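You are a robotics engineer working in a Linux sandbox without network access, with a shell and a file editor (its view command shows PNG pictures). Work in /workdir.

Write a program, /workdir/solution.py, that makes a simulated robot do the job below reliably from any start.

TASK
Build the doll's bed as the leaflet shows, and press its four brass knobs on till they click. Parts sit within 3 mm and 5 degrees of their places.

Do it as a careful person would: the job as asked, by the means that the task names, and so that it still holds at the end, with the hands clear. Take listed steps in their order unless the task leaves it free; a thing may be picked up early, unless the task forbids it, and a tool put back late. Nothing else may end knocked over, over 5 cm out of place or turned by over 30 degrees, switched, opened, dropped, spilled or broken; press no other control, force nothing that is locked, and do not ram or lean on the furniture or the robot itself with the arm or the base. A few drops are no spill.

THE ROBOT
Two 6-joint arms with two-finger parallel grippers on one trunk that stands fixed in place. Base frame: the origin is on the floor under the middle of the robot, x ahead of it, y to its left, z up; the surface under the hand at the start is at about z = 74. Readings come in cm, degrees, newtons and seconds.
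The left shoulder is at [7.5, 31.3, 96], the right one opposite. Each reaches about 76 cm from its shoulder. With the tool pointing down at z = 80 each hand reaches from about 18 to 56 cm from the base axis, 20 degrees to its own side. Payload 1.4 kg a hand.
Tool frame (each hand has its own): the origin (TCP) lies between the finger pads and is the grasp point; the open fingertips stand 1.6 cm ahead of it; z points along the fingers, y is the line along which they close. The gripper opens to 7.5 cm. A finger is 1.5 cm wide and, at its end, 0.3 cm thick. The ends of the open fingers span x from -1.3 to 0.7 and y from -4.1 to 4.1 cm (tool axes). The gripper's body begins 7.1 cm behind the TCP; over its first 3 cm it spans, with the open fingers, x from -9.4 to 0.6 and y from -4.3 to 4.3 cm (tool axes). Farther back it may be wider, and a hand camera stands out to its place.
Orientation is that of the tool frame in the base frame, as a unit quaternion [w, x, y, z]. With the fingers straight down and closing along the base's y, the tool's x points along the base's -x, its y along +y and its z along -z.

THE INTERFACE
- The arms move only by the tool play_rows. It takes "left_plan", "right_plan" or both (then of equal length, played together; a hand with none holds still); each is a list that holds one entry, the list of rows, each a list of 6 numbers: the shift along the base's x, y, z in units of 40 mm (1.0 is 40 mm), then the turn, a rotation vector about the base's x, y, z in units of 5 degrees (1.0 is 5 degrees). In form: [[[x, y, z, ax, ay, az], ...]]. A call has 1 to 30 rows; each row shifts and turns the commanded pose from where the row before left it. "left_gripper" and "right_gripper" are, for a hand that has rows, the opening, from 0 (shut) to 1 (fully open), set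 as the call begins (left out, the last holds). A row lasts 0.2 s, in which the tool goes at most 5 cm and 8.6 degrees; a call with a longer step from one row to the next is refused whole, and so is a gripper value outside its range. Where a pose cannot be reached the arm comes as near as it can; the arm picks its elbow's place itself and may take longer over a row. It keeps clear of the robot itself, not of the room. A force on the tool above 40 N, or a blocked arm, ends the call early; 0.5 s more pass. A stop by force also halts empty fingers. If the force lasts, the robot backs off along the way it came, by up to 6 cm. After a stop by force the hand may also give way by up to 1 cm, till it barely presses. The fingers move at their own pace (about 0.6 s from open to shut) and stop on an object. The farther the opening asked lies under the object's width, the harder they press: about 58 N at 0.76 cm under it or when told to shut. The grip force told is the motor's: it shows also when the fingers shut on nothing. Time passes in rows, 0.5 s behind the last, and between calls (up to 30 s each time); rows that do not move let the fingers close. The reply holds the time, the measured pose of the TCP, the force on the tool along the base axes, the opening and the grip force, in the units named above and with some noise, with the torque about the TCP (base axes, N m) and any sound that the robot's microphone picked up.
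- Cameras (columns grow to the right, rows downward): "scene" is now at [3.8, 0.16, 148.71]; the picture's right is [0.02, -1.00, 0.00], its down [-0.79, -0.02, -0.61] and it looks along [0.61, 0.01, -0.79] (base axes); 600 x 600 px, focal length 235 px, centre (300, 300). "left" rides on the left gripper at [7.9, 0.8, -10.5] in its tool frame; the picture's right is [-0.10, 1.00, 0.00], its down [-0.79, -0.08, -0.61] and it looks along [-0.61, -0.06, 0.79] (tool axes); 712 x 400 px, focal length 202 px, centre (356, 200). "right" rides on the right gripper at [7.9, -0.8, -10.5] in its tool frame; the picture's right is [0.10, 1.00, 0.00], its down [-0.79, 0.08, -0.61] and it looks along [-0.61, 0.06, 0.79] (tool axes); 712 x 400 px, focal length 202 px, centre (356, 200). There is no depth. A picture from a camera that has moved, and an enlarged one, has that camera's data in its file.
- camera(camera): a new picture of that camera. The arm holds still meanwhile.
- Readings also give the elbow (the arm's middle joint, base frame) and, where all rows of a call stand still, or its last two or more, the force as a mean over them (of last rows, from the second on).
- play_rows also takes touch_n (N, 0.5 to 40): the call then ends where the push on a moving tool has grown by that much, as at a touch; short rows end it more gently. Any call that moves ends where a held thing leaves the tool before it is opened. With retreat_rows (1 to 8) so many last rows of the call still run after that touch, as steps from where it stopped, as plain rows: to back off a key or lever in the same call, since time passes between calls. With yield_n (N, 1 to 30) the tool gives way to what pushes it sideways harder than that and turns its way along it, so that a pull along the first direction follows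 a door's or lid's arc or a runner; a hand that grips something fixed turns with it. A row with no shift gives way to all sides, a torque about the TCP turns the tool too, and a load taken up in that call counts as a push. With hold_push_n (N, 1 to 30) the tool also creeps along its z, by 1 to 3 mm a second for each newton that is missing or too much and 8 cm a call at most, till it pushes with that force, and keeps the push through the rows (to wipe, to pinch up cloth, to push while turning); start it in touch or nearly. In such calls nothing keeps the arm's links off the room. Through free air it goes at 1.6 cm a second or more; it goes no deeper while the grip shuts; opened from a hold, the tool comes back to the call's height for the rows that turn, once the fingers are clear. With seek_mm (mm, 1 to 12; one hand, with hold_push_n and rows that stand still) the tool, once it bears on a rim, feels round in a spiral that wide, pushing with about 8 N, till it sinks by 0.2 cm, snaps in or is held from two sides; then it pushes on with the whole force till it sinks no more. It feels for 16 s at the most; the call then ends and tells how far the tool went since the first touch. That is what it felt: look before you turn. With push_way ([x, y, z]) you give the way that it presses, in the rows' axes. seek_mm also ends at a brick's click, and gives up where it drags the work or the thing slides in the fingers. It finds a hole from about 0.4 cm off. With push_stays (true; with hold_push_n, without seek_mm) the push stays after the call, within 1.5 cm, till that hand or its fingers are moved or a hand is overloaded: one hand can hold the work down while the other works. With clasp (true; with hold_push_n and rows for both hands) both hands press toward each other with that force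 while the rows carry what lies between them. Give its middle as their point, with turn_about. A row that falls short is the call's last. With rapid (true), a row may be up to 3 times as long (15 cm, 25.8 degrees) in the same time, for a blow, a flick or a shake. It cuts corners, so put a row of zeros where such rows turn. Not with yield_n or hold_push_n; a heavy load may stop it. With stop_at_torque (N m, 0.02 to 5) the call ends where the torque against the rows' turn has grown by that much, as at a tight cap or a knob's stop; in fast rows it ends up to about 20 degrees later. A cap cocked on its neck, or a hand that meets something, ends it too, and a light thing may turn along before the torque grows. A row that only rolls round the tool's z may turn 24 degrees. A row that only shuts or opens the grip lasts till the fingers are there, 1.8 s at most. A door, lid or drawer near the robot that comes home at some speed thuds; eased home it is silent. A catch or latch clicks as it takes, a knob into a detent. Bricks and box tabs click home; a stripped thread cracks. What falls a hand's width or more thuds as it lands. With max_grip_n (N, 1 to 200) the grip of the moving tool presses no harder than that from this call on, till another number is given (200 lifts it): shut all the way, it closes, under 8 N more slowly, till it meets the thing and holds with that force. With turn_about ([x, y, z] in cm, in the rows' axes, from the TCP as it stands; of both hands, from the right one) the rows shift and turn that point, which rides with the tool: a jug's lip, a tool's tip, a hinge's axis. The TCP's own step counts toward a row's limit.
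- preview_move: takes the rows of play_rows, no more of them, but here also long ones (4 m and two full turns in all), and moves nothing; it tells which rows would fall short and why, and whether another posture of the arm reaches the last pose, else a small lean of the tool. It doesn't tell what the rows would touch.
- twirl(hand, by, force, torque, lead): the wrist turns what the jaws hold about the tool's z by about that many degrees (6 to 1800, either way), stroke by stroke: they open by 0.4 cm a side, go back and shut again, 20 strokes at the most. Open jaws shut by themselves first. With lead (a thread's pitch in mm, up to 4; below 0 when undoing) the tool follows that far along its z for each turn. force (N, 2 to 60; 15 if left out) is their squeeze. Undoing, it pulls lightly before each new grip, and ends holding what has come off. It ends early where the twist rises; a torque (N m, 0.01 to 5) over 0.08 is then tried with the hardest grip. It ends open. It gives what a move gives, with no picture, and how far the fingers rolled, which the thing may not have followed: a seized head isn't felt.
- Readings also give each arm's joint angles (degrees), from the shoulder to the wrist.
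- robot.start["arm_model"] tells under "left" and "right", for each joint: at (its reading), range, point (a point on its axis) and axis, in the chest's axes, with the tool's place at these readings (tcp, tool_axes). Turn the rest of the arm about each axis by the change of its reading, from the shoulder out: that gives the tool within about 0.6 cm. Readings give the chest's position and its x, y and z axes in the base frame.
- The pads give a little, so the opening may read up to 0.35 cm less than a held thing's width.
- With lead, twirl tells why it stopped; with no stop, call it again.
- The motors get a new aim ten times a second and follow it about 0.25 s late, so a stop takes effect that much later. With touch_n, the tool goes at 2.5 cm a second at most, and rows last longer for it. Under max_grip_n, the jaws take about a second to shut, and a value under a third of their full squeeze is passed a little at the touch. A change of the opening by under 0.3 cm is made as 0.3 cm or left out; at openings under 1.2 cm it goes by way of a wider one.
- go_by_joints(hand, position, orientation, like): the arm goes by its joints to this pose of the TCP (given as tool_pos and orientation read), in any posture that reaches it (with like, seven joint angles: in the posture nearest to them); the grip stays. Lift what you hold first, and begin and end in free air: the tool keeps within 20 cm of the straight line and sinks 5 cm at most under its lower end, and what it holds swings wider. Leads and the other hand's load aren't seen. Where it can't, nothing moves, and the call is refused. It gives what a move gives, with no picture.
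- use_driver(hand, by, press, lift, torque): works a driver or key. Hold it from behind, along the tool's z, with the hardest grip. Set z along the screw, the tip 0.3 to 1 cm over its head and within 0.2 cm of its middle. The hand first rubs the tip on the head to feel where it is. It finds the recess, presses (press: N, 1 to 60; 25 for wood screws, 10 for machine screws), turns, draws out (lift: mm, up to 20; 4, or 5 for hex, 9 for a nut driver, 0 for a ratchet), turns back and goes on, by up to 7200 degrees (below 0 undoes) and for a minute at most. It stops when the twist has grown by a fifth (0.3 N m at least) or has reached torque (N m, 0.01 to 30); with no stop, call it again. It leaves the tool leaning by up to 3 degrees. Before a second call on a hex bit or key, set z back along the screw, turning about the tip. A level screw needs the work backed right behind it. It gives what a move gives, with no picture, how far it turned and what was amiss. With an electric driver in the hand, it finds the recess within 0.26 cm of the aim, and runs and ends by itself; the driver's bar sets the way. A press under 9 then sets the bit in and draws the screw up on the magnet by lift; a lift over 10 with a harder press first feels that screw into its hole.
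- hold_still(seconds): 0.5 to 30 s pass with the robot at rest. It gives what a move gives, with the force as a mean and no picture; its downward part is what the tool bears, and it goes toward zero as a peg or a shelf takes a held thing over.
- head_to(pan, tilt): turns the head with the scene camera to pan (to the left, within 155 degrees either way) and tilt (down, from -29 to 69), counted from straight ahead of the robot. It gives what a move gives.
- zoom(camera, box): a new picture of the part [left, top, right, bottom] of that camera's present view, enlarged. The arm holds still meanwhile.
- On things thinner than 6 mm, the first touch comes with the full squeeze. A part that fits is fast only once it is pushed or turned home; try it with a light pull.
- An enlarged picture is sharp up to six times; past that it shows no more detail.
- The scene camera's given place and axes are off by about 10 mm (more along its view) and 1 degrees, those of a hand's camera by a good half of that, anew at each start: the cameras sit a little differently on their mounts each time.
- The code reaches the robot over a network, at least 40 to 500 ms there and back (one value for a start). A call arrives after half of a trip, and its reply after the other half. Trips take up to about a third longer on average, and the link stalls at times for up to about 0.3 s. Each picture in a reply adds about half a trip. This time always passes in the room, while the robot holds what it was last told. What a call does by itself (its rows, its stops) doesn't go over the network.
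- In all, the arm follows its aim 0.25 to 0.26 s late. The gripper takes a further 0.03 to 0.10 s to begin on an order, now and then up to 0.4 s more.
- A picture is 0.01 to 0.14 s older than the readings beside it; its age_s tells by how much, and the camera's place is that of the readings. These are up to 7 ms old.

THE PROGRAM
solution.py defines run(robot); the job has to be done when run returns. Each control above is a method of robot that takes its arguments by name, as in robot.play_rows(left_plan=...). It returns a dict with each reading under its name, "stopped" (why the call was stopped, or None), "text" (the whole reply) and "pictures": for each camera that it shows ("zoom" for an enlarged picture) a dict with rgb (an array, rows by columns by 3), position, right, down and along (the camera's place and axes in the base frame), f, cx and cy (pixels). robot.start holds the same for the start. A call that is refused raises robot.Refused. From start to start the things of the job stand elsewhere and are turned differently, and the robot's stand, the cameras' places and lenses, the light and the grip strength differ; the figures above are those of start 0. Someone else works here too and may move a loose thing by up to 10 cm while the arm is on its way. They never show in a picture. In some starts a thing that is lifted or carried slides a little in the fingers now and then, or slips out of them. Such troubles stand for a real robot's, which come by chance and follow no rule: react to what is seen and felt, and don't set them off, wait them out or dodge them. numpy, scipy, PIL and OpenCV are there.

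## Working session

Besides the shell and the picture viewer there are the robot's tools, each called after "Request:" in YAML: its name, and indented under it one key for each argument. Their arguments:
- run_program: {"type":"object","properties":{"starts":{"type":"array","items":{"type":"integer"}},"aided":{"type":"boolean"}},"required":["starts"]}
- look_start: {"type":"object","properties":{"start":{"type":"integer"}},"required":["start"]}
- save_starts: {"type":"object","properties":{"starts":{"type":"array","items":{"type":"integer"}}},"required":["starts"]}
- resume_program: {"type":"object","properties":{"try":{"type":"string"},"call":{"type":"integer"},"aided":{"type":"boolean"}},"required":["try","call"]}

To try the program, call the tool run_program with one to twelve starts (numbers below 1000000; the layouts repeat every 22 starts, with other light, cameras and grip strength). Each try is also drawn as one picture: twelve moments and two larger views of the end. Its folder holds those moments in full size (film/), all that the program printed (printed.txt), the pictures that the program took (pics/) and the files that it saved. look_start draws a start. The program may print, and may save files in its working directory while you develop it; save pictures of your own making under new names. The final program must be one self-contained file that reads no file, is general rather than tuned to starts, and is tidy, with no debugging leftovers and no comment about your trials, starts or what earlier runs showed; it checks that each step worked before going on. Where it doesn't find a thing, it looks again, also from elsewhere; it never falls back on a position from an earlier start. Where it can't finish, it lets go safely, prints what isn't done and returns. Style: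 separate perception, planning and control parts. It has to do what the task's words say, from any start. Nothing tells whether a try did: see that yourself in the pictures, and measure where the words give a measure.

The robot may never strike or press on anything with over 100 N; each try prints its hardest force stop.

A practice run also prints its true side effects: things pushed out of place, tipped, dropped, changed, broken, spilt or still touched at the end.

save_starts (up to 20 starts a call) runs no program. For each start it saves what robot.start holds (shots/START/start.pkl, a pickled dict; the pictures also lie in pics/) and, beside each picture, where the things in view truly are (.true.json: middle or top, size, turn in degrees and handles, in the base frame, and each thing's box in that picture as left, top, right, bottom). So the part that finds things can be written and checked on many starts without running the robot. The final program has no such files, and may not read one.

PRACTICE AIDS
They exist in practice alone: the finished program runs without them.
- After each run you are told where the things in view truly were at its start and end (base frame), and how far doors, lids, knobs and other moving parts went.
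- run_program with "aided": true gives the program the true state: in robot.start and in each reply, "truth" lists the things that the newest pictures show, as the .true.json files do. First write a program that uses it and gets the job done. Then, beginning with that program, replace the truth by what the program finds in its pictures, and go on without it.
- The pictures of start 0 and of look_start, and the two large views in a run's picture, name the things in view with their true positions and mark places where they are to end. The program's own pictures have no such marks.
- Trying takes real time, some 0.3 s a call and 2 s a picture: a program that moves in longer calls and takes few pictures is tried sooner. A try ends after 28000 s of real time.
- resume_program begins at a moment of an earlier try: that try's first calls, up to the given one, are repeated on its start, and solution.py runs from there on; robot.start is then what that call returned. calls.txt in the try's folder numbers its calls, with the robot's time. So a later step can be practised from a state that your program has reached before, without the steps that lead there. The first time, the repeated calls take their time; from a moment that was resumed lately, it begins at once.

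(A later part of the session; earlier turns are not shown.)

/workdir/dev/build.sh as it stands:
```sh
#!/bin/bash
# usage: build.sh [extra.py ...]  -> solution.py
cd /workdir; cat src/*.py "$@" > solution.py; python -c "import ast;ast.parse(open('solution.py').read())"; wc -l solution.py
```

```bash
cd /workdir && cat src/h_drive.py src/j_job.py
```

```text
# ======================================================================================
# Control: driving the soft joints
# ======================================================================================

class Setback(Exception):
    """A step didn't work; the job goes on from what it then finds."""


class Link:
    """The connection to the robot; keeps the newest readings and counts the clicks heard."""

    def __init__(self, robot):
        self.robot, self.readings, self.clicks = robot, dict(robot.start), 0

    def call(self, name, **arguments):
        try:
            reply = getattr(self.robot, name)(**arguments)
        except self.robot.Refused as refusal:
            raise Setback(f"{name} was refused: {refusal}") from refusal
        self.readings = {**self.readings, **reply}
        self.clicks += any(line.startswith("heard") and ("snap" in line or "click" in line)
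                           for line in reply["text"].splitlines())
        return reply

    def picture(self, camera, box=None):
        if box is None:
            return self.call("camera", camera=camera)["pictures"][camera]
        return self.call("zoom", camera=camera, box=[int(v) for v in box])["pictures"]["zoom"]


def eased(rows):
    """Shares of a way, one for each row, that begin and end slowly."""
    return (1 - np.cos(np.linspace(0, np.pi, max(1, int(np.ceil(rows))) + 1)[1:])) / 2


class Drive:
    """Moves one arm along joint paths.

    A joint moves only when its aim leads it by more than its friction, so the aim runs ahead by
    that much and is put back on the joint at the end, which keeps it from creeping on. Friction
    grows with the load and is uneven, so the leads are corrected by what each move falls short:
    a little for good, and more for as long as the joint stays near that angle.
    """

    FRICTION = np.array([0.6, 0.58, 0.7, 1.6, 1.26, 0.98])
    FRICTION_BY_LOAD = np.array([0, 0.96, 0.45, 0, 0, 0])
    DROOP = np.array([0, -0.35, -0.25, -0.1, 0, 0])
    SCATTER = np.array([0.1, 0.16, 0.36, 0.24, 0.13, 0.11])
    STIFFNESS = np.array([80, 80, 80, 10, 10, 10])  # N m per radian
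    ROW_SHIFT, ROW_TURN = 4.6, 8.0

    def __init__(self, link, side):
        self.link, self.side = link, side
        self.linkage = Linkage(link.readings["arm_model"][side], link.readings["chest position"])
        self.aim, self.adrift, self.plays = self.q, True, 0
        self.lasting, self.passing, self.learnt_at = np.zeros((2, 6)), np.zeros((2, 6)), self.q

    def reading(self, name):
        return self.link.readings[f"{self.side}_{name}"]

    def _kept(self, q):
        return np.exp(-np.abs(q - self.learnt_at) / 1.5)

    def leads(self, q):
        """By how much the aims have to lead at these angles: forward, and backward."""
        friction = self.FRICTION + self.FRICTION_BY_LOAD * np.abs(np.r_[0, self.linkage.levers(q), 0])
        return self.DROOP + [friction, -friction] + self.lasting + self._kept(q) * self.passing

    def idle(self, q):
        """The aims that leave the joints at rest at these angles."""
        return q + self.DROOP + self.lasting.mean(0)

    @property
    def q(self):
        """Joint angles, sharpened by the finer reading of the tool's pose."""
        q = self.linkage.from_reading(self.reading("joint angles"))
        w, x, y, z = self.reading("orientation")
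        read = Pose(self.reading("tool_pos"), Rotation.from_quat([x, y, z, w]).as_matrix())
        noise = np.r_[np.full(3, 0.012), np.full(3, 0.0009), np.full(6, 0.04)]
        rows = np.vstack([self.linkage.jacobian(q), np.eye(6)]) / noise[:, None]
        miss = np.r_[self.linkage.pose(q).twist_to(read), np.zeros(6)] / noise
        return q + np.linalg.lstsq(rows, miss, rcond=None)[0]

    def anchor(self, q):
        """Sets the aim outright, in free air; where the robot refuses that, it stays as it was."""
        pose = self.linkage.pose(q)
        x, y, z, w = Rotation.from_matrix(pose.R).as_quat().tolist()
        self.plays = 0
        with contextlib.suppress(Setback):
            self.link.call("go_by_joints", hand=self.side, position=pose.p.tolist(), orientation=[w, x, y, z],
                           like=[float(angle) for angle in self.reading("joint angles")])
            self.aim, self.adrift = np.array(q, float), False

    def refresh(self):
        """Rids the aim of the small errors that rows add up to."""
        if self.plays > 15:
            self.anchor(self.idle(self.q))

    def _rows_needed(self, a, b):
        shift, turn = self.linkage.pose(a).gap_to(self.linkage.pose(b))
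        return max(shift / self.ROW_SHIFT, turn / self.ROW_TURN, np.abs(b - a).max() / 12)

    def play(self, aims, opening=None):
        """Plays joint aims as rows; returns why the arm stopped short, or None."""
        chain, options = [self.aim], {}
        for aim in np.clip(aims, self.linkage.low + 0.3, self.linkage.high - 0.3):
            count = max(1, int(np.ceil(self._rows_needed(chain[-1], aim))))
            chain.extend(np.linspace(chain[-1], aim, count + 1)[1:])
        poses = [self.linkage.pose(aim) for aim in chain]
        twists = np.array([a.twist_to(b) for a, b in zip(poses, poses[1:])])
        rows = np.c_[twists[:, :3] / 4, np.degrees(twists[:, 3:]) / 5]
        if opening is not None:
            options[f"{self.side}_gripper"] = float(np.clip(opening / FULL_OPENING, 0, 1))
        for begin in range(0, len(rows), 30):
            part = rows[begin:begin + 30]
            reply = self.link.call("play_rows", **{f"{self.side}_plan": [part.tolist()]}, **options)
            self.aim, self.plays = chain[begin + len(part)], self.plays + 1
            if reply["stopped"] or "out of reach" in reply["text"]:
                self.aim, self.adrift = self.q, True
                return reply["stopped"] or "a pose was out of reach"
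        return None

    def grip(self, opening):
        return self.play([self.aim], opening)

    def follow(self, path, opening=None, adapt=True):
        """Goes through joint angles, one set for each row."""
        start = turning = self.q
        aims, ways = [], np.zeros(6)
        for q in path:
            moving = np.abs(q - turning) > 0.03
            ways, turning = np.where(moving, np.sign(q - turning), ways), np.where(moving, q, turning)
            aims.append(np.select([ways > 0, ways < 0], list(q + self.leads(q)), self.idle(q)))
        stopped = self.play(aims + aims[-1:] + [self.idle(path[-1])], opening)
        if adapt and not stopped:
            self._adapt(ways, path[-1], np.abs(self.q - start) < 0.08)
        return stopped

    def _adapt(self, ways, goal, stuck):
        short, used = np.clip(goal - self.q, -0.6, 0.6), np.array([ways > 0, ways < 0])
        gain = np.where(stuck, 0.95 * used, 0.6 * used + 0.2 * used[::-1])
        self.passing = np.clip(self._kept(goal) * self.passing + gain * short, -0.9, 0.9)
        self.lasting = np.clip(self.lasting + 0.06 * used * ~stuck * short, -0.5, 0.5)
        self.learnt_at = goal

    def travel(self, waypoints, opening=None):
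        """Goes straight, by the joints, from waypoint to waypoint."""
        if self.adrift:
            self.anchor(self.q - (0, 3, 0, 0, 0, 0))
        legs = zip([self.q] + waypoints, waypoints)
        path = [a + share * (b - a) for a, b in legs for share in eased(self._rows_needed(a, b) / 0.62)]
        stopped = self.follow(path, opening)
        if not stopped:
            self.refresh()
        return stopped

    def bearing_down(self, q, newtons):
        """How far the aims have to lead for the tool to push straight down with a force."""
        torque = np.degrees(self.linkage.jacobian(q)[2]) / 100 * -newtons
        return np.degrees(torque / self.STIFFNESS)


# ======================================================================================
# The job
# ======================================================================================

class Job:
    SETBACKS, TRIES, PRESSES = 7, 24, 3
    SKEW = 0.22
    CLOSER_SKEW = {"short panel": 0.1, None: 0.15}  # while the short end can still be lifted, and at the end

    def __init__(self, robot):
        link = Link(robot)
        self.world = World(link, [Drive(link, side) for side in ("left", "right")])
        self.planner = Planner(self.world)
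        self.hands = {arm: Hand(self.world, self.planner, arm) for arm in self.world.arms}
        self.cleared, self.presses, self.squarings = (collections.Counter() for _ in range(3))
        self.clicked = set()

    @property
    def stage(self):
        return sum(slot.part is not None for slot in self.planner.slots)

    def rest(self, but=None):
        for arm, hand in self.hands.items():
            if arm is not but:
                hand.rest()

    def hand(self, arm):
        """One arm's hand, with the other arm out of its way."""
        self.rest(but=arm)
        return self.hands[arm]

    def prepare(self):
        """Finds the board and the parts, and how the arms and their cameras truly stand."""
        world = self.world
        for arm in world.arms:
            arm.drive.anchor(arm.q - (0, 8, 0, 0, 0, 0))
            arm.drive.travel([rest_joints(arm)], FULL_OPENING)
        if not world.first_survey():
            raise Setback("the board isn't in sight")
        for arm in world.arms:
            side = np.sign(arm.linkage.base[1])
            for k, (x, y, z, yaw) in enumerate(((40, side * 10, 102, -side * 30),
                                                (42, np.clip(world.board.pose.p[1], -8, 8) + side * 28, 97, 0))):
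                self.hand(arm).travel(arm.calibration.solve(np.array([x, y, z]), leaning(10, yaw)))
                picture = world.link.picture(arm.side)
                if k == 0:
                    arm.fit_camera([world.start_pictures[arm.side], picture])
                view = View(picture, arm.camera)
                world.fit([view])
                world.find_missing(view)
        self.planner.choose_site()
        world.bed.local = self.planner.slots[0].pose.toward(self.planner.slots[1].pose, 0.5)

    def search(self, kind):
        """Looks for a missing part with each hand from above."""
        world = self.world
        for arm, y, x in itertools.product(world.arms, (30, 8, 52), (40, 28)):
            q = arm.calibration.solve(np.array([x, y * np.sign(arm.linkage.base[1]), 103]), leaning(5))
            if world.missing(kind) and arm.linkage.room(q) > 3 and self.planner.route(arm, q, arm.opening):
                self.hand(arm).travel(q)
                world.find_missing(world.look(arm), every_way=True)

    def put_away(self, hand):
        """Puts what a hand holds on the felt, or a panel back in its holder."""
        part = hand.load
        if part is not None and part.family == "panel":
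            slot = holder_slot(part.kind, hand.origin)
            hand.bring(slot.pose, slot.hover)
            if not hand.seat(slot):
                raise Setback(f"the {part.kind} doesn't go back in its holder")
        elif part is not None:
            hand.set_down(self.planner.put_aside(part, hand.arm, hand.origin))

    def take_stock(self):
        """After a setback: empties the hands, draws them back and checks where everything is."""
        for arm, hand in self.hands.items():
            if hand.load is not None:
                self.put_away(self.hand(arm))
        self.rest()
        self.world.survey()

    def check(self, part, slot, arm):
        """Looks whether a part that was let go sits in its slot; if it seems not to, again from the side."""
        expected = part.pose
        if not self.world.confirm(part, slot, arm):
            seen = part.pose
            self.hands[arm].face(slot)
            part.place(expected)
            if not self.world.confirm(part, slot, arm):
                part.place(seen)
                raise Setback(f"the {slot.name} isn't in its place")

    def move(self, carry, slot):
        """Takes a part to a free place, or to its slot while the other hand's camera watches."""
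        hand = self.hand(carry.arm)
        if not hand.take(carry):
            return
        if carry.settled is not None:
            hand.set_down(carry)
            return
        for attempt in range(3):
            hand.bring(carry.release, slot.hover)
            for arm, other in self.hands.items():
                if other is not hand and attempt == 0 and slot.kind != "tall end" and other.face(slot):
                    self.world.look(arm)
            if hand.seat(slot):
                self.check(carry.part, slot, carry.arm)
                return
        raise Setback(f"the {slot.name} doesn't go in")

    def make_room(self, parts):
        """Moves one of these parts out of the bed's way; returns whether it did."""
        for part in parts:
            slot = self.planner.last_slot(part.kind)
            carry = self.cleared[part] < 2 and self.planner.next_carry([part], slot, for_long=True)
            if carry:
                self.cleared[part] += 1
                self.move(carry, slot)
                return True
        return False

    def fill(self, slot):
        """Makes one move toward filling a slot; until the frame stands, parts in its way go first."""
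        planner, loose = self.planner, self.world.loose
        blocking = list(filter(planner.in_the_way, loose())) if slot in planner.slots[:4] else []
        urgent = [part for part in blocking if part.kind == slot.kind]
        carry = planner.next_carry(urgent, slot) or planner.next_carry(loose(slot.kind), slot)
        if self.make_room([part for part in blocking if not (carry and part is carry.part)]):
            return
        if carry is None:
            for part in loose(slot.kind):
                if part.corners()[:, 2].min() < self.world.BOARD_LEVEL + 1:
                    self.world.forget(part)
            self.search(slot.kind)
            raise Setback(f"no {slot.kind} was within reach")
        self.move(carry, slot)

    def square(self, slot):
        """Brings the short end back in line with the tall one."""
        panel = [other for other in self.planner.slots if other.kind == "short panel" and other.part]
        held = (panel + [slot])[0]
        carry = self.planner.handle(held.part)
        self.squarings[self.stage] += 1
        if carry is None:
            raise Setback(f"the {held.name} can't be reached")
        try:
            self.hand(carry.arm).square(carry, slot)
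        finally:
            if held.part is not None and held.part.parent is None:
                self.check(carry.part, held, carry.arm)

    def press(self, slot):
        carry, clicks = self.planner.handle(slot.part), self.world.link.clicks
        self.presses[slot] += 1
        if carry is None:
            raise Setback(f"the {slot.name} can't be reached from above")
        try:
            self.hand(carry.arm).press(carry)
        finally:
            if self.world.link.clicks > clicks:
                self.clicked.add(slot)
        self.world.study(carry.arm, slot.part.corners())

    def next_step(self):
        """The first thing that the bed still needs, as a method and a slot; or None."""
        slots = self.planner.slots
        empty = [slot for slot in slots if slot.part is None]
        for slot in slots:
            if slot.kind == "knob" and slot.part and slot not in self.clicked and self.presses[slot] < self.PRESSES:
                return self.press, slot
        closer = self.CLOSER_SKEW.get(empty[0].kind if empty else None, self.SKEW)
        if slots[0].part and slots[1].part and abs(skew(slots[1])) > (
                closer if self.squarings[self.stage] < 2 else self.SKEW):
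            return self.square, slots[1]
        return (self.fill, empty[0]) if empty else None

    def build(self):
        """Builds the bed in the leaflet's order, till it is done or a step has failed too often."""
        self.prepare()
        setbacks, tries, unsure = collections.Counter(), collections.Counter(), False
        while unsure or self.next_step():
            stage = self.stage
            tries[stage] += 1
            if setbacks[stage] > self.SETBACKS or tries[stage] > self.TRIES:
                return
            try:
                if unsure:
                    self.take_stock()
                else:
                    step, slot = self.next_step()
                    step(slot)
                unsure = False
            except Setback as setback:
                print(f"Setback: {setback}.")
                setbacks[stage] += 1
                unsure = True

    def undone(self):
        """What the bed still lacks, in words."""
        slots = self.planner.slots
        if not slots:
            return ["nothing is built"]
        lacks = [f"the {slot.name} isn't in" for slot in slots if slot.part is None]
        lacks += [f"the {slot.name} hasn't clicked" for slot in slots
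                  if slot.kind == "knob" and slot.part and slot not in self.clicked]
        askew = slots[0].part and slots[1].part and abs(skew(slots[1])) > 0.3
        return lacks + ["the bed is askew"] * bool(askew)

    def withdraw(self):
        """Leaves the hands empty and clear of the bed, as far as that can be done."""
        for hand in self.hands.values():
            try:
                self.put_away(hand)
                hand.rest()
            except Setback as setback:
                print(f"Setback: {setback}.")


def run(robot):
    job = Job(robot)
    try:
        job.build()
    except Setback as setback:
        print(f"Setback: {setback}.")
    job.withdraw()
    lacks = job.undone()
    print("Not done: " + "; ".join(lacks) + "." if lacks else "The bed is built and all four knobs have clicked.")
```

```bash
cd /workdir && cat src/e_world.py && cat src/b_models.py
```

```text
# ======================================================================================
# Perception: the model of the world, kept up to date by looks
# ======================================================================================

class ArmModel:
    """Where one arm, its fingers and its camera truly stand."""

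    def __init__(self, drive, picture):
        self.drive, self.side, self.linkage = drive, drive.side, drive.linkage
        self.calibration = Calibration(self.linkage)
        self.tool = Frame(self.linkage.pose(drive.q))
        self.camera = Frame(self.tool.pose.inv @ camera_pose(picture), self.tool)
        self.fingers = {s: Frame(Pose(), self.tool, solid) for s, solid in FINGER_SOLIDS.items()}
        self.links = {k: Frame(Pose(), None, solid) for k, solid in LINK_SCREENS.items()}
        self.bodies = [*self.fingers.values(), *self.links.values(),
                       *(Frame(Pose(), self.fingers[s], solid) for s, solid in FINGER_FEET.items()),
                       Frame(Pose(), self.tool, PALM), Frame(Pose(), self.tool, CAMERA_MOUNT)]
        self.update()

    def update(self):
        self.q, self.opening = self.drive.q, self.drive.reading("width")
        places, axes = self.calibration.chain(self.q)
        self.tool.local = Pose(places[-1], axes[-1])
        for k, link in self.links.items():
            link.local = Pose(places[k], axes[k])
        for side, finger in self.fingers.items():
            finger.local = Pose((0, side * self.opening / 2, 0))

    def fit_camera(self, pictures):
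        """Finds how the camera sits on the hand from the open fingers in its pictures."""
        views = [View(picture, self.camera) for picture in pictures]
        fit = Fit(views, self.fingers.values(), {self.camera: freedom(0.6, 0.4)}, spacing=5)
        fit.search()
        fit.refine((5, 3, 2))


class World:
    """The board, the parts, the arms and the cameras. Places count from the board as first seen."""

    BOARD_LEVEL = 74.9
    WORK_AREA = box(-25, 23, -56, 62, -1, 5)
    BED_ROOM = box(-10, 10, -16, 16, 0, 14)
    POOR = 0.35

    def __init__(self, link, drives):
        self.link = link
        self.start_pictures = link.readings["pictures"]
        self.arms = [ArmModel(drive, self.start_pictures[drive.side]) for drive in drives]
        self.scene = Frame(camera_pose(self.start_pictures["scene"]))
        cameras = {"scene": self.scene, **{arm.side: arm.camera for arm in self.arms}}
        self.wide = {name: View(self.start_pictures[name], camera) for name, camera in cameras.items()}
        self.board = Frame(Pose(), None, SOLIDS["board"])
        self.bed = Frame(Pose())
        self.parts, self.holder, self.felt = [], None, {}

    def update(self):
        for arm in self.arms:
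            arm.update()

    @property
    def things(self):
        return self.parts + [self.holder] * (self.holder is not None)

    @property
    def screens(self):
        return [body for arm in self.arms for body in arm.bodies]

    def loose(self, kind=None):
        return [part for part in self.parts if part.slot is None and kind in (None, part.kind)]

    def missing(self, kind):
        return COUNTS[kind] - sum(part.kind == kind for part in self.parts)

    def held(self, body):
        return any(body.rides_on(arm.tool) for arm in self.arms)

    def forget(self, part):
        self.parts.remove(part)
        if part.slot:
            part.slot.part = None

    # ---- pictures ---------------------------------------------------------------------

    def _window(self, name, points, most):
        """The part of a camera's picture that holds these points; None where it is most of it."""
        wide = self.wide[name]
        points = points[wide.shows(points, -60)]
        if not len(points):
            return None
        pixels = np.clip(wide.project(points)[0], 0, wide.size)
        half = max(np.max(np.ptp(pixels, axis=0) / wide.size), 1 / most) * wide.size / 2
        middle = np.clip((pixels.min(0) + pixels.max(0)) / 2, half, wide.size - half)
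        return np.r_[middle - half, middle + half] if half[0] < 0.4 * wide.size[0] else None

    def scene_view(self, points):
        return View(self.link.picture("scene", self._window("scene", points, 6)), self.scene)

    def hand_view(self, arm, points=np.zeros((0, 3))):
        self.update()
        return View(self.link.picture(arm.side, self._window(arm.side, points, 3.5)), arm.camera)

    def overview(self, wide):
        """The whole work area, put together from enlargements of the scene camera."""
        strips = [self.board.pose(box(-25, 23, y, y + 43, -1, 5)) for y in (-57, -19, 19)]
        return mosaic([wide] + [self.link.picture("scene", self._window("scene", strip, 6)) for strip in strips],
                      self.scene)

    # ---- finding ----------------------------------------------------------------------

    def first_survey(self):
        """Finds the board, fits the scene camera to it, and finds the parts."""
        wide = self.link.picture("scene")
        green = green_view(wide, self.scene)
        self.board.local = guess_board(green, self.BOARD_LEVEL)
        free = {self.board: on_table(1.5, 1.5), self.scene: freedom((0, 0, 1.2), 1.0)}
        fit = Fit([green], [Frame(Pose(), self.board, SOLIDS["felt"])], free)
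        fit.search()
        fit.refine((4, 3))
        view = self.overview(wide)
        if Fit([view], [self.board], free).refine((8, 5, 3)).quality() < 0.5:
            return False
        self.find_missing(view)
        for end in self.loose("tall end"):
            end.local = nearest_twin(end.kind, end.pose, self.board.pose)
        free = {thing: thing.doubt for thing in self.things}
        Fit([view], self.things + [self.board], {**free, self.scene: freedom(0.3, 0.2)}, self.screens).refine()
        return True

    def survey(self):
        """Checks everything in an overview, and looks for the parts that aren't where they were."""
        view = self.overview(self.link.picture("scene"))
        self._follow_board(view)
        for end in [part for part in self.parts if part.slot and part.family == "end"]:
            self._follow_end(end, view)
        for part in self._strays(self.fit([view], {self.bed: on_table(0.1, 0.3)}), 10):
            self.forget(part)
        self.find_missing(view, every_way=True)

    def _follow_board(self, view):
        """If the board has slid, so has what lies on it."""
        self.update()
        before = self.board.pose
        fit = Fit([view], [self.board], {self.board: on_table(0.5, 0.7)}, self.things + self.screens)
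        fit.search()
        if fit.refine().quality() < 0.5 or max(before.gap_to(self.board.pose)) < 0.2:
            fit.undo()
        for frame in self.things + [self.bed]:
            if frame.parent is None and floor_at(self.board, *frame.pose.p[:2]) == self.BOARD_LEVEL:
                frame.local = self.board.pose @ before.inv @ frame.local

    def _follow_end(self, end, view):
        """Looks for an end of the bed ever farther from where it stood; if it is gone, forgets it."""
        bodies, screens = [part for part in self.parts if part.rides_on(end)], self.things + self.screens
        as_known = Fit([view], bodies, {end: end.doubt}, screens).refine()
        as_known.undo()
        if as_known.seen(end) < 40 or as_known.quality(end) > 0.7:
            return
        for shift, turn in ((0.4, 1.5), (1.5, 5), (4, 12)):
            fit = Fit([view], bodies, {end: on_table(shift, turn)}, screens)
            fit.search()
            if fit.refine().quality(end) > 0.7:
                return
            fit.undo()
        if as_known.quality(end) < 0.3:
            self.forget(end)

    def _strays(self, fit, points):
        """The loose parts that should show in a fit's views but don't."""
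        return [part for part in self.loose()
                if part.parent is None and fit.seen(part) >= points and fit.quality(part) < self.POOR]

    def _finder(self, view):
        if view.camera not in self.felt:
            self.felt[view.camera] = felt_colour(view, self.board)
        return Finder(view, self.board, self.things + self.screens, self.felt[view.camera])

    def find_missing(self, view, every_way=False):
        """Looks through one view for the parts whose places aren't known."""
        self.update()
        finder = self._finder(view)
        if not any(map(self.missing, COUNTS)) and self.holder:
            return
        low, high = self.WORK_AREA[0], self.WORK_AREA[-1]
        places = self.board.pose(np.mgrid[low[0]:high[0]:0.55, low[1]:high[1]:0.55, 0:1].reshape(3, -1).T)
        places = places[view.shows(places, -20)][:, :2]
        for usual in (True, False) if every_way else (True,):
            for kind in filter(self.missing, COUNTS):
                rolls = ROLLS[family(kind)][:1] if usual else ROLLS[family(kind)][1:2]
                if usual or kind != "knob":
                    self.parts += finder.find(kind, self.missing(kind), places, rolls)
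        panels = [part.pose for part in self.loose() if part.family == "panel" and part.pose.tilt < 20]
        if self.holder is None and len(panels) == 2:
            middle = (panels[0].p + panels[1].p) / 2
            self.holder = Part("holder", flat_pose(*middle[:2], self.board.pose.p[2], panels[0].yaw))

    # ---- tracking ---------------------------------------------------------------------

    def fit(self, views, suspects=None):
        """Fits the model to new views, and teaches the arms' calibrations by it.

        `suspects` are frames that may be off by more than usual. The bed keeps its shape
        unless it is one of them.
        """
        self.update()
        suspects = suspects or {}
        for part in self.parts:
            if part.slot and part.family != "end" and not self.held(part):
                part.place(nearest_twin(part.kind, part.slot.pose, part.pose), part.parent)
        arms = [arm for arm in self.arms if any(view.camera is arm.camera for view in views)]
        things = [thing for thing in self.things if thing in suspects or not self.held(thing) and any(
            view.shows(thing.pose(thing.solid.balls[:, :3])).any() for view in views)]
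        free = {thing: thing.doubt for thing in things if thing.slot is None or self.bed in suspects}
        free.update({self.bed: on_table(0.1, 0.3), self.scene: freedom(0.06, 0.04), **suspects})
        free.update({arm.tool: arm.calibration.doubt(arm.q) for arm in arms})
        scene, fit = self.scene.local, Fit(views, things + [self.board], free, self.things + self.screens)
        for arm in arms:
            fit.search_for(arm.tool, [body for body in fit.bodies if not self.held(body)],
                           [view for view in views if view.camera is arm.camera])
        for frame in suspects:
            fit.search_for(frame, [thing for thing in things if thing.rides_on(frame)])
        if fit.refine((7, 4, 3)).quality() < self.POOR:
            fit.undo()
        else:
            for arm in arms:
                slot = fit.slots[arm.tool]
                arm.calibration.learn(arm.q, arm.tool.pose, fit.covariance[slot, slot])
        self.scene.local = scene
        self.update()
        return fit

    def look(self, arm, suspects=None):
        """Fits the model to a hand's picture, and has a survey settle what doesn't fit."""
        view = self.hand_view(arm)
        if self._strays(self.fit([view], suspects), 30):
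            self.survey()
        return view

    def study(self, arm, focus, suspects=None):
        """Looks closely at points of the bed: from the hand, the head, and the other hand if it keeps watch."""
        views = [self.hand_view(arm), self.scene_view(np.vstack([focus, self.bed.pose(self.BED_ROOM)]))]
        for other in self.arms:
            about = (focus[:, None] + box(-1, 1, -1, 1, -1, 1) * (2 if other is arm else 5)).reshape(-1, 3)
            if (self._window(arm.side, about, 3.5) is not None if other is arm
                    else self.wide[other.side].shows(focus, 20).all()):
                views.append(self.hand_view(other, about))
        return self.fit(views, {self.bed: on_table(0.2, 0.6), **(suspects or {})})

    def inspect(self, part, arm):
        """Looks from a hand how a loose part lies; returns whether it is still there."""
        about = part.corners(2.5)
        self.parts.remove(part)
        views = [self.hand_view(arm)]
        self.fit(views)
        views += [self.hand_view(arm, about)] if part.kind == "knob" else []
        finder = self._finder(views[-1])
        as_known, afresh = finder.weigh(part.kind, part.pose), finder.identify(part.kind, part.pose)
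        merit, pose = afresh if afresh[0] > as_known[0] + 0.04 * (part.kind != "knob") else as_known
        if merit < 0.5:
            self.find_missing(views[0])
            return False
        part.local, tilting = pose, on_edge(part.kind, pose, self.board)
        views += [self.scene_view(about)] if tilting else []
        Fit(views, [part], {part: looseness(part.kind, pose, tilting)}, self.things + self.screens, 5).refine((7, 4, 3))
        part.set_loose(part.pose)
        self.parts.append(part)
        return True

    def check_grip(self, part, arm):
        """Looks how a bar lies in the fingers, if need be all along its length; returns how far off it is."""
        view, planned = self.hand_view(arm), part.local
        best = (self.fit([view], {part: part.doubt}).quality(part) + 0.1, part.local)
        for along in np.arange(-0.9, 0.91, 0.12) * part.solid.high[0] if best[0] < 0.76 else ():
            part.local = planned @ Pose(EX * along)
            fit = Fit([view], [part], {part: part.doubt * 2}, self.things + self.screens)
            fit.search(tries=900)
            best = max(best, (fit.refine().quality(), part.local), key=first)
        part.local = best[1]
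        return planned.gap_to(part.local)[0]

    def confirm(self, part, slot, arm):
        """Looks whether a part that was let go sits in its slot; if so, it joins the bed."""
        on_end = part.family in ("panel", "knob")
        part.place(part.pose, slot.supports[0].part if on_end else self.bed)
        part.slot = slot.part = None
        tilt = 6 if part.kind == "knob" else np.degrees(0.7 / part.solid.radius)
        leeway = on_table(0.3, 2) if part.family == "end" else freedom((0.15, 0.15, 0.5), (tilt, tilt, tilt / 3))
        fit = self.study(arm, part.corners(), {part: leeway})
        quality = fit.quality(part)
        if not slot.holds(part.pose) and part.family != "end":
            rivals = []
            for pose, bonus in ((part.pose, 0), (nearest_twin(part.kind, slot.pose, part.pose), 0.08)):
                part.place(pose, part.parent)
                rival = Fit(fit.views, [part], {part: leeway * 0.15}, self.things + self.screens).refine((4, 3))
                rivals.append((rival.quality() + bonus, part.local))
            quality, part.local = max(rivals, key=first)
        if quality < 0.45 or not slot.holds(part.pose):
            part.set_loose(part.pose)
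            return False
        part.place(nearest_twin(part.kind, part.pose, slot.pose), part.parent)
        part.slot, slot.part = slot, part
        part.doubt = on_table(0.1, 0.35) if part.family == "end" else freedom(0.06, np.degrees(0.05 / part.solid.radius))
        return True


# ======================================================================================
# Models of the parts (x along a part, z up, origin under its middle) and of the bed
# ======================================================================================

BOARD_HALF, BOARD_THICK, BOARD_RIM = np.array([18.0, 44.0]), 0.9, 0.4
END_SPACING, RAIL_X, RAIL_Z = 27.0, 5.8, 4.43
BAR_BOTTOM, NOTCH_FLOOR, BAR_TOP, PANEL_Z = 3.38, 5.85, 7.35, 7.45
SLAT_PITCH, SLAT_Z = 4.8, 6.28
PEG_X, PEG_HEIGHT, KNOB_MIDDLE = 8.55, 0.7, 1.7
KNOB_BULK = np.array([0, 0, -0.3])
HOLDER_FLOOR, ARCH_HALF = 0.6, 6.7
POST_TOP = {"tall": 16.56, "short": 12.56}
PANELS = {"tall panel": (8.9, 11.1, 3.95), "short panel": (4.9, 6.08, 1.45)}  # shoulder, top, heart's tip


def ring(radius, z, normal, sides=16):
    points = lathe([(radius, z)], sides)
    return [(points[k - 1], points[k], normal) for k in range(sides)]


def end_solid(top):
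    notch_in, notch_out = RAIL_X - 0.68, RAIL_X + 0.68
    half = [box(8.0, 9.6, -1.1, 1.1, 1.0, top),
            box(7.4, 8.0, 0.37, 1.1, 1.0, top),
            box(7.4, 8.0, -1.1, -0.37, 1.0, top),
            box(7.4, 8.0, -0.37, 0.37, 1.0, PANEL_Z),
            prism([(-2.6, 0), (2.6, 0), (2.6, 0.45), (1.1, 1), (-1.1, 1), (-2.6, 0.45)], 0, 7.4, 9.6),
            prism([(notch_out, NOTCH_FLOOR), (7.4, NOTCH_FLOOR), (7.4, BAR_TOP), (notch_out + 0.15, BAR_TOP),
                   (notch_out, BAR_TOP - 0.15)], 1, -0.6, 0.6),
            lathe([(0.3, top), (0.3, top + 0.55), (0.19, top + PEG_HEIGHT)], 16) + (PEG_X, 0, 0)]
    side = [(notch_in, NOTCH_FLOOR), (notch_in, BAR_TOP - 0.15), (notch_in - 0.15, BAR_TOP)]
    bar = [box(-7.4, 7.4, -0.6, 0.6, BAR_BOTTOM, NOTCH_FLOOR),
           prism(side + [(-x, z) for x, z in side], 1, -0.6, 0.6)]
    bulk = mirrored([box(7.4, 9.6, -1.1, 1.1, 0, top), half[4], half[6]])
    return Solid(mirrored(half) + bar, bulk=bulk + [box(-7.4, 7.4, -0.6, 0.6, BAR_BOTTOM, BAR_TOP)])


def rail_solid():
    def tooth(x0, x1, bevel):
        return prism([(x0, 2.4), (x1, 2.4), (x1, 2.85), (x1 - bevel, 3), (x0 + 0.15, 3), (x0, 2.85)],
                     1, -0.6, 0.6)

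    half = [box(14.18, 15.2, -0.6, 0.6, 0, 1.5), tooth(1.07, SLAT_PITCH - 1.07, 0.15),
            tooth(SLAT_PITCH + 1.07, 2 * SLAT_PITCH - 1.07, 0.15), tooth(2 * SLAT_PITCH + 1.07, 15.2, 0)]
    return Solid(mirrored(half) + [box(-12.82, 12.82, -0.6, 0.6, 0, 1.5),
                                   box(-15.2, 15.2, -0.6, 0.6, 1.5, 2.4)])


def slat_solid():
    boss = [(-4.92, 0), (4.92, 0), (5.12, 0.3), (5.12, 0.6), (-5.12, 0.6), (-5.12, 0.3)]
    return Solid([box(-7, 7, -1, 1, 0.6, 1.5), prism(boss, 1, -1, 1)])


def panel_solid(shoulder, top, heart_tip):
    arch = [(ARCH_HALF * np.cos(a), shoulder + (top - shoulder) * np.sin(a))
            for a in np.linspace(0, np.pi, 17)]
    plate = [(-7.7, 0), (7.7, 0), (7.9, 0.25), (7.9, shoulder), (-7.9, shoulder), (-7.9, 0.25)]
    lobe = [(0, 0)] + [(0.72 + 0.85 * np.cos(a), 2.13 + 0.85 * np.sin(a))
                       for a in np.radians(np.linspace(-41, 148, 9))]
    heart = [((sx * a[0], 0.302 * sy, heart_tip + a[1]), (sx * b[0], 0.302 * sy, heart_tip + b[1]),
              (0, sy, 0)) for a, b in zip(lobe, lobe[1:]) for sx in (-1, 1) for sy in (-1, 1)]
    pieces = [prism(plate, 1, -0.3, 0.3), prism(arch, 1, -0.3, 0.3)]
    return Solid(pieces, heart, bulk=pieces)


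def knob_solid():
    """The knob has its origin in the middle of the ball and its hole toward -z."""
    base = [(0.9, 0), (0.9, 0.45), (0.7, 0.75)]
    ball = [(0.7, 0.75), (1.1, 1.35), (1.1, 2.1), (0.7, 2.68), (0.35, 2.8)]
    return Solid([lathe(profile, 32) - (0, 0, KNOB_MIDDLE) for profile in (base, ball)],
                 ring(0.33, -KNOB_MIDDLE, -EZ) + ring(0.705, 2.685 - KNOB_MIDDLE, EZ), sharp=60)


def board_solid():
    """The board has its origin in the middle of the felt."""
    (x, y), (a, b) = BOARD_HALF, BOARD_HALF - BOARD_RIM
    felt = [(-a, -b, 0), (a, -b, 0), (a, b, 0), (-a, b, 0)]
    return Solid([box(-x, x, -y, y, -BOARD_THICK, 0)],
                 [(felt[k - 1], felt[k], (0, 0, 1)) for k in range(4)], spacing=0.25)


def holder_solid():
    return Solid(mirrored([box(-5, 5, 2.9, 4.5, 0.6, 2.8)], 1)
                 + [box(-5, 5, -2.1, 2.1, 0.6, 2.8), box(-5, 5, -4.5, 4.5, 0, 0.6)])


SOLIDS = {"tall end": end_solid(POST_TOP["tall"]), "short end": end_solid(POST_TOP["short"]),
          "rail": rail_solid(), "slat": slat_solid(), "knob": knob_solid(),
          **{kind: panel_solid(*heights) for kind, heights in PANELS.items()},
          "holder": holder_solid(), "board": board_solid(),
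          "felt": Solid([prism(box(-1, 1, -1, 1, 0, 0)[::2, :2] * (BOARD_HALF - BOARD_RIM), 2, -0.05, 0)],
                        spacing=0.25)}

COUNTS = {"tall end": 1, "short end": 1, "tall panel": 1, "short panel": 1, "slat": 5, "rail": 2, "knob": 4}

# The ways in which a part can lie, as turns about its own x axis, the usual one first.
ROLLS = {"end": (0, 90), "panel": (0, 90), "slat": (0, 90, -90, 180), "rail": (0, 90, -90),
         "knob": (90, 0, 162), "holder": (0,)}


def family(kind):
    return kind.split()[-1]


def nearest_roll(kind, pose):
    return max(ROLLS[family(kind)], key=lambda roll: pose.R[2] @ rot(EX, roll)[2])


def resting(kind, R, x, y, floor):
    """The pose in which a part with these axes rests on a floor, its middle over (x, y)."""
    solid = SOLIDS[kind]
    middle = R @ solid.centre
    return Pose((x - middle[0], y - middle[1], floor - (solid.corners @ R[2]).min()), R)
```

```bash
cd /workdir && cat runs/016_start6/log.txt | cut -c1-260 | tail -50; ls runs/016_start6 runs/016_start6/pics | head -80
```

```text
   0    0.0 cwd /workdir/runs/016_start6 (0.0, 6)
   1    1.0 anchor l [ 0.14 -7.46 -0.43  0.13  0.03  0.04]
   2    4.1 mv l 10 d [ 28.33 -30.85  -5.06 -10.78  -0.24  22.9 ] e [-0.2  -0.65  0.   -0.36 -0.61 -0.09]
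   3    5.2 anchor r [-0.02 -7.13 -0.2   0.07 -0.06 -0.04]
   4    8.8 mv r 12 d [ -5.27 -54.48  -8.7   16.23  -0.95   0.92] e [-0.46 -0.89 -0.29 -0.08 -0.94  0.4 ]
   8    8.8 found ['tall end(55.40,18.77,74.90 y-0.0 t0.0)', 'short end(51.95,1.94,74.90 y45.9 t0.0)', 'tall panel(47.74,-30.79,75.50 y-0.0 t0.0)', 'short panel(47.74,-25.79,75.50 y-0.1 t0.0)', 'slat(28.99,15.00,74.00 y91.9 t0.0)', 'slat(39.07,41.28,74.90 y89.
   9   18.6 mv l 12 d [-35.24  66.69 -30.3    9.63   0.52  -0.35] e [-0.01 -0.04  0.16  0.3   0.24 -0.85]
  10   18.6 FIT#0 v1 q0.73 | tool 0.81,5.4  0.2s
  11   22.2 mv l 9 d [ 36.44 -12.98  29.99 -20.7    1.78   3.08] e [ 0.06 -0.27  0.29 -0.46 -0.09  0.28]
  12   22.2 FIT#1 v1 q0.71 | tool 0.34,0.2  0.2s
  13   26.2 mv l 11 d [ -1.04 -52.77  -0.09  11.58  -1.86  -2.07] e [ 0.2  -0.59 -0.98  0.44  0.12 -0.21]
  14   30.0 mv r 12 d [ 35.95  66.94 -30.2    9.38   0.98   0.13] e [ 0.06 -0.14  0.38 -0.06  0.42  0.54]
  15   30.0 FIT#2 v1 q0.85 | tool 0.58,2.8  0.2s
  16   33.0 mv r 6 d [-21.06  -9.73  26.21 -18.38  -0.93   8.29] e [-0.03 -0.11 -0.12 -0.05  0.01  0.  ]
  17   33.0 FIT#3 v1 q0.84 | tool 0.24,0.7  0.1s
  17   33.0 ---- fill tall end
  17   33.0  MOVE slat (28.92,15.05,74.00 y91.8 t0.0) -> park (33.54,41.27,75.10 y87.1 t0.0) left cost 10.1 rough True lean 25
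  18   40.3   mv r 11 d [-14.42 -56.08   3.9    9.21   0.42  -9.28] e [-0.57 -0.71 -0.19  0.09 -0.01  0.  ]
  19   45.3   mv l 19 d [-46.49  34.62  67.69 -74.18  -1.46  46.12] e [ 0.16 -0.03  0.01 -0.21 -0.24  0.33]
  20   45.3    FIT#4 v1 q0.75 | tool 0.84,0.7  0.1s
  20   45.3   inspect True slat (29.00,15.30,74.00 y91.6 t0.0) moved 0.25,0 T[29.7, 14.7, 74.7] y92.0 t0 d[ 0.7  -0.6  -0.05]
  20   45.3   room 4.80 0.63
  21   47.6   mv l 3 d [-0.46  5.14  0.4  -5.38  0.8  -0.76] e [ 0.02 -0.15 -0.19  0.29  0.19 -0.21]
  21   47.6   steer [ 0.5 -0.2  0.3  0.1 -0.1  0.   0.5 -0.2  0.3]
  22   49.5   mv l 4 d [-0.02  5.34  1.41 -6.72 -0.23  0.24] e [-0.02 -0.22 -0.14  0.13  0.14  0.25]
  22   49.5   steer [ 0.8 -0.8  0.3  0.2 -0.3  0.   0.7 -0.8  0.3]
  23   51.3   mv l 3 d [ 0.02  4.58  0.8  -5.17 -0.17 -0.23] e [-0.19 -0.11  0.21 -0.32 -0.07 -0.27]
  23   51.3   steer [0.3 0.3 0.1 0.1 0.2 0.  0.3 0.3 0.1]
  24   52.9    grip 0.00 -> 2.12
  25   54.1     !! play_rows stopped in row 3 (left hand): the force on the tool passed its limit at 40 N (the readings are from after the stop); the commanded pose is now the measured one stopped in row 3 (left hand): the force on the tool passed its limit at
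  25   54.1   mv l 5 d [ -0.01 -13.97  -3.8   17.83   0.07  -0.05] e [ -0.08  12.14   3.64 -15.42   0.58   0.05]
  25   54.1   SETBACK the arm stopped: stopped in row 3 (left hand): the force on the tool passed its limit at 40 N (the readings are from after the stop); the commanded pose is now the measured one
  25   54.1 ---- take_stock
  26   55.4  anchor l [-0.07 -1.19 -0.04  0.8   0.05  0.01]
  27   62.2    !! play_rows None heard: thud
  28   66.4  mv l 45 d [  65.18    3.52  -27.69   41.4   -12.12 -112.53] e [-0.12  0.2   0.03  0.13 -0.27 -0.12]
  29   66.4  FIT#5 v1 q0.41 | slat 0.23,1.0 q0.90/56 (33.13,40.74,79.85 y87.1 t1.3) | tool 0.39,0.6 POOR ['slat(39.19,41.27,74.90 y89.1 t0.0)q0.29/97', 'rail(59.53,49.45,74.83 y88.9 t3.1)q0.28/224'] 0.1s
  29   66.4  SURVEY
  33   66.4   FIT#6 v1 q0.83 | bed 0.00,0.0 POOR ['knob(29.92,-21.15,74.33 y-89.6 t91.8)q0.37/63'] 0.2s
  34   70.8  mv l 5 d [  0.14   8.05   3.51 -12.59  -0.77   0.19] e [-0.03 -0.2   0.04 -0.26  0.24  0.23]
  34   70.8  steer [0.  0.3 0.4 0.  0.1 0.  0.  0.3 0.6]
  34   70.8  room 3.60 0.80
  35   72.0   grip 3.60 -> 3.59
  36   74.2  mv l 5 d [ 0.02 -8.18 -4.   12.19 -0.01 -0.03] e [ 0.04 -0.21  0.13 -0.07  0.05  0.02]
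  37   79.2  mv l 19 d [-17.8  -47.18 -41.3   44.09  12.67  67.81] e [ 0.22 -0.43 -0.13  0.08  0.28  0.23]
  37   79.2  SURVEY
  37   79.2 END stopped
runs/016_start6:
calls.txt
film
film.png
log.txt
pics
printed.txt
rec.pkl
solution.py
start.pkl

runs/016_start6/pics:
000_left.json
000_left.png
000_right.json
000_right.png
000_scene.json
000_scene.png
006_scene.json
006_scene.png
007_zoom.json
007_zoom.png
008_zoom.json
008_zoom.png
009_zoom.json
009_zoom.png
012_left.json
012_left.png
014_left.json
014_left.png
018_right.json
018_right.png
021_right.json
021_right.png
025_left.json
025_left.png
037_left.json
037_left.png
038_scene.json
038_scene.png
039_zoom.json
039_zoom.png
040_zoom.json
040_zoom.png
041_zoom.json
041_zoom.png
```

```bash
cd /workdir && cut -c1-200 runs/016_start6/calls.txt | sed -n 20,40p; cat dev/b.sh; cat dev/harness.py | head -220
```

```text
20 45.5 s camera
21 47.6 s play_rows
22 49.5 s play_rows
23 51.3 s play_rows
24 52.9 s play_rows
25 54.1 s play_rows
26 55.4 s go_by_joints
27 62.2 s play_rows
28 66.4 s play_rows
29 66.6 s camera
30 67.1 s camera
31 67.5 s zoom
32 67.8 s zoom
33 68.2 s zoom
34 70.8 s play_rows
35 72.0 s play_rows
36 74.2 s play_rows
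37 79.2 s play_rows
#!/bin/bash
cd /workdir; rm -f dev/STOP; dev/build.sh dev/state.py dev/harness.py "$@"

class Stop(BaseException): pass
H=dict(n=0,pics=0,depth=0,t0=time.time(),limit=1e9,job=None,fits=0)
def log(*a):
    j=H['job']; t=j.world.link.readings['time'] if j else 0
    H['log'].write(f"{H['n']:4d} {t:6.1f} "+' '*H['depth']+' '.join(f'{x:.2f}' if isinstance(x,float) else str(x) for x in a)+'\n'); H['log'].flush()
def rec(**k): pickle.dump(dict(n=H['n'],**k),H['rec']); H['rec'].flush()
def fp(p): return f'({p.p[0]:.2f},{p.p[1]:.2f},{p.p[2]:.2f} y{p.yaw:.1f} t{p.tilt:.1f})'
def hook(cls,name,before=None,after=None):
    old=getattr(cls,name)
    def new(self,*a,**k):
        c=before(self,*a,**k) if before else None
        H['depth']+=1
        try: r=old(self,*a,**k)
        finally: H['depth']-=1
        if after: after(self,c,r,*a,**k)
        return r
    setattr(cls,name,new)
def install():
    np.set_printoptions(precision=2,suppress=True,linewidth=250)
    H['log']=open('log.txt','w'); H['rec']=open('rec.pkl','wb')
    def call_b(s,name,**k):
        if s.readings['time']>H['limit'] or os.path.exists('/workdir/dev/STOP'): raise Stop()
    def call_a(s,c,r,name,**k):
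        H['n']+=1
        odd=[l for l in r['text'].split('\n') if not l.startswith(('time','left_','right_','chest','head pan','left joints','right joints','stops so far')) and l.strip()]
        if name in('camera','zoom'):
            for p in r['pictures'].values(): p['rgb']=np.ascontiguousarray(p['rgb']); H.setdefault('ids',{})[id(p['rgb'])]=(H['pics'],{q:v for q,v in p.items() if q!='rgb'}); H['pics']+=1
            odd=[l for l in odd if 'ound' in l or 'hear' in l]
        if odd or r['stopped']: log('!!',name,r['stopped'],' | '.join(odd)[:300])
    hook(Link,'call',call_b,call_a)
    def fol_a(s,c,r,path,*a,**k):
        rec(t='move',side=s.side,q0=c[0],lead=c[1],goal=path[-1],prev=path[-3:],rows=len(path),q=s.q,F=s.reading('contact_force'),T=s.reading('wrist_torque'))
        log('mv',s.side[0],len(path),'d',path[-1]-c[0],'e',s.q-path[-1])
    hook(Drive,'follow',lambda s,*a,**k:(s.q,dict(zip((1,-1),s.leads(a[0][-1])))),fol_a)
    hook(Drive,'grip',None,lambda s,c,r,o:log('grip',float(o),'->',s.reading('width')))
    def tag(f):
        W=H['job'].world
        return 'bed' if f is W.bed else W.parts.index(f) if f in W.parts else None
    def vtag(v):
        W=H['job'].world; cams={id(W.scene):'scene',**{id(a.camera):a.side for a in W.arms}}
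        return (cams[id(v.camera)],*H['ids'].get(id(v.rgb),(None,None)))
    def fit_b(s,views,suspects=None):
        s.update(); return snap(H['job']),{f:f.pose for f in [*(suspects or {}),*[a.tool for a in s.arms if any(v.camera is a.camera for v in views)]]},{tag(f):b for f,b in (suspects or {}).items()},list(s.parts),time.process_time(),{f:f.local for f in suspects or {}}
    def fit_a(s,c,r,views,suspects=None):
        rec(t='fit',k=H['fits'],before=c[0],after=snap(H['job']),views=[vtag(v) for v in views],arm=vtag(views[0])[0],suspects=c[2]); 
        o=f"FIT#{H['fits']} v{len(views)} q{r.quality():.2f}"; H['fits']+=1
        for f,p in c[1].items():
            g=c[5][f].gap_to(f.local) if f in c[5] else p.gap_to(f.pose)
            o+=f" | {getattr(f,'kind','bed' if f is s.bed else 'tool')} {g[0]:.2f},{g[1]:.1f}"+(f" q{r.quality(f):.2f}/{r.seen(f)} {fp(f.pose)}" if f.solid else '')
        poor=[f'{p.kind}{fp(p.pose)}q{r.quality(p):.2f}/{r.seen(p)}' for p in s.parts if r.seen(p)>=10 and r.quality(p)<.4]; S=H['job'].planner.slots
        if s.bed in (suspects or {}) and S[0].part: o+=' | T'+fp(S[0].part.pose)+(f' S{S[1].pose.inv(S[1].part.pose.p)[:2]} {wrap(S[1].part.pose.yaw-S[0].part.pose.yaw,180):.1f}' if S[1].part else '')
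        log(o,('POOR '+str(poor)) if poor else '',f'{time.process_time()-c[4]:.1f}s')
    hook(World,'forget',lambda s,p:log('FORGET',p.kind,fp(p.pose)))
    hook(World,'survey',lambda s:log('SURVEY'))
    hook(Planner,'lookout',None,lambda s,c,r,*a:log('lookout',r))
    def play_a(s,c,r,aims,opening=None):
        if H.get('pressing') and opening is None and len(aims)<=3 and not H.get('infollow'): log('bear lead',s.aim-s.q,'dq',s.q-H['pressing'][0],'F',s.reading('contact_force'),r)
    hook(Drive,'play',None,play_a)
    hook(Drive,'bearing_down',lambda s,q,n:(H.update(pressing=[q]),log('newtons',n)))
    hook(Drive,'grip',lambda s,o:H.update(pressing=None))
    hook(World,'fit',fit_b,fit_a)
    def truth(kind=None):
        T=H['job'].world.link.readings.get('truth') or []; T=T['things'] if isinstance(T,dict) else T
        return T
    def near_truth(part):
        T=[t for t in truth() if part.family in t['name']]
        if not T: return ''
        t=min(T,key=lambda t:norm(np.array(t['centre'])-part.middle)); return f"T{t['centre']} y{t['yaw']} t{t['tilt']} d{np.array(t['centre'])-part.middle}"
    H['near_truth']=near_truth
    def insp_a(s,c,r,part,arm):
        g=c.gap_to(nearest_twin(part.kind,part.pose,c)); log('inspect',r,part.kind,fp(part.pose),f'moved {g[0]:.2f},{g[1]:.0f}',near_truth(part)); rec(t='inspect',after=snap(H['job']),pics=H['pics'])
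    hook(World,'inspect',lambda s,part,arm:part.pose,insp_a)
    hook(World,'confirm',None,lambda s,c,r,part,slot,arm:log('CONFIRM',r,slot.name,fp(part.pose),'slot',fp(slot.pose),near_truth(part)))
    hook(World,'find_missing',lambda s,*a,**k:list(s.parts),lambda s,c,r,*a,**k:len(c)!=len(s.parts) and log('found',[p.kind+fp(p.pose) for p in s.parts if p not in c]))
    hook(Hand,'steer',lambda s,b,g,k,above=0.,**kw:log('steer',s._miss(b,g,k,above)[1].round(1)),lambda s,c,r,b,g,k,above=0.,**kw:r and log('steered',r,s._miss(b,g,k,above)[1].round(1)))
    def study_a(s,c,r,slot):
        p=s.load; G=[s._gate(slot,k) for k in range(len(slot.gates))]; log('study off',*[((joint_points(p.kind,p.pose)-joint_points(p.kind,g))@g.R).ravel() for g in G],near_truth(p),*[near_truth(u.part) for u in slot.supports])
    hook(Hand,'_study',None,study_a)
    hook(Hand,'_enter',None,lambda s,c,r,*a:log('ENTER',r))
    hook(Slot,'note_miss',None,lambda s,c,r,k,p:log('MISS',k,np.array(s.misses[k]),float(best_guess(s.misses[k]))))
    hook(World,'check_grip',None,lambda s,c,r,p,a:log('GRIP',p.kind,float(r)))
    hook(Hand,'_drag',lambda s,d:s.arm.tool.pose,lambda s,c,r,d:log('DRAG',d,s.arm.tool.pose.p-c.p))
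    hook(Drive,'anchor',lambda s,q:s.q,lambda s,c,r,q:log('anchor',s.side[0],s.q-c))
    hook(Hand,'_roomiest',None,lambda s,c,r,*a:log('room',float(r[0]),float(r[1])))
    for n in('fill','square','press','take_stock'): hook(Job,n,lambda s,*a,n=n:(rec(t='step',state=snap(s)),log('----',n,*[x.name for x in a])))
    hook(Job,'move',lambda s,c,slot:log('MOVE',c.part.kind,fp(c.part.pose),'->',slot.name if c.settled is None else 'park',fp(c.release),c.arm.side,f'cost {c.cost:.1f} rough {c.grasp.rough} lean {np.degrees(np.arccos(-c.pick.R[2,2])):.0f}'))
    hook(Hand,'press',lambda s,c:log('PRESS',fp(c.part.pose),c.arm.side,f'lean {np.degrees(np.arccos(-c.pick.R[2,2])):.0f}'),lambda s,c,r,*a:log('PRESSED',s.world.link.clicks))
    hook(Hand,'square',lambda s,c,slot:log('SQUARE',c.part.kind,c.arm.side,float(skew(slot))))
    oi=Setback.__init__
    def init(s,*a): oi(s,*a); log('SETBACK',*a)
    Setback.__init__=init
    globals()['print']=lambda *a:None
def layout_of(st):
    best=[]
    for k in range(20):
        d=json.load(open('/workdir/dev/layouts.json'))[str(k)]; best.append((norm(np.array(d)-np.r_[st['left_tool_pos'],st['right_tool_pos'],st['head pan, tilt']]),k))
    return min(best)
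def run(robot):
    import builtins
    install(); cfg=json.load(open('/workdir/dev/cfg.json')); H['limit']=cfg.get('limit',1e9); out=''
    try:
        if cfg.get('resume'):
            d,n=cfg['resume']; d='/workdir/runs/'+d; st=pickle.load(open(d+'/start.pkl','rb')); now=dict(robot.start)
            job=Job(FakeRobot(st)); job.world.link.robot=robot; H['job']=job; H['n']=n
            restore(job,[r for r in records(d) if r['t']=='step' and r['n']==n][-1]['state']); job.prepare=lambda:None
        else:
            st=dict(robot.start); job=H['job']=Job(robot)
        pickle.dump(st,open('start.pkl','wb')); H['layout']=layout_of(st)[1]; log('cwd',os.getcwd(),layout_of(st))
        out=experiment(job,cfg)
    except Stop: out='stopped'
    except Exception: log(traceback.format_exc()); out=traceback.format_exc()[-200:]
    rec(t='end',state=snap(H['job'])); log('END',out)
    builtins.print(out,f"calls {H['n']} pics {H['pics']} real {time.time()-H['t0']:.0f} cpu {time.process_time():.0f}")
def experiment(job,cfg):
    Job.SETBACKS=cfg.get('setbacks',Job.SETBACKS)
    job.build(); job.withdraw(); return f'undone {job.undone()[:2]}'
```

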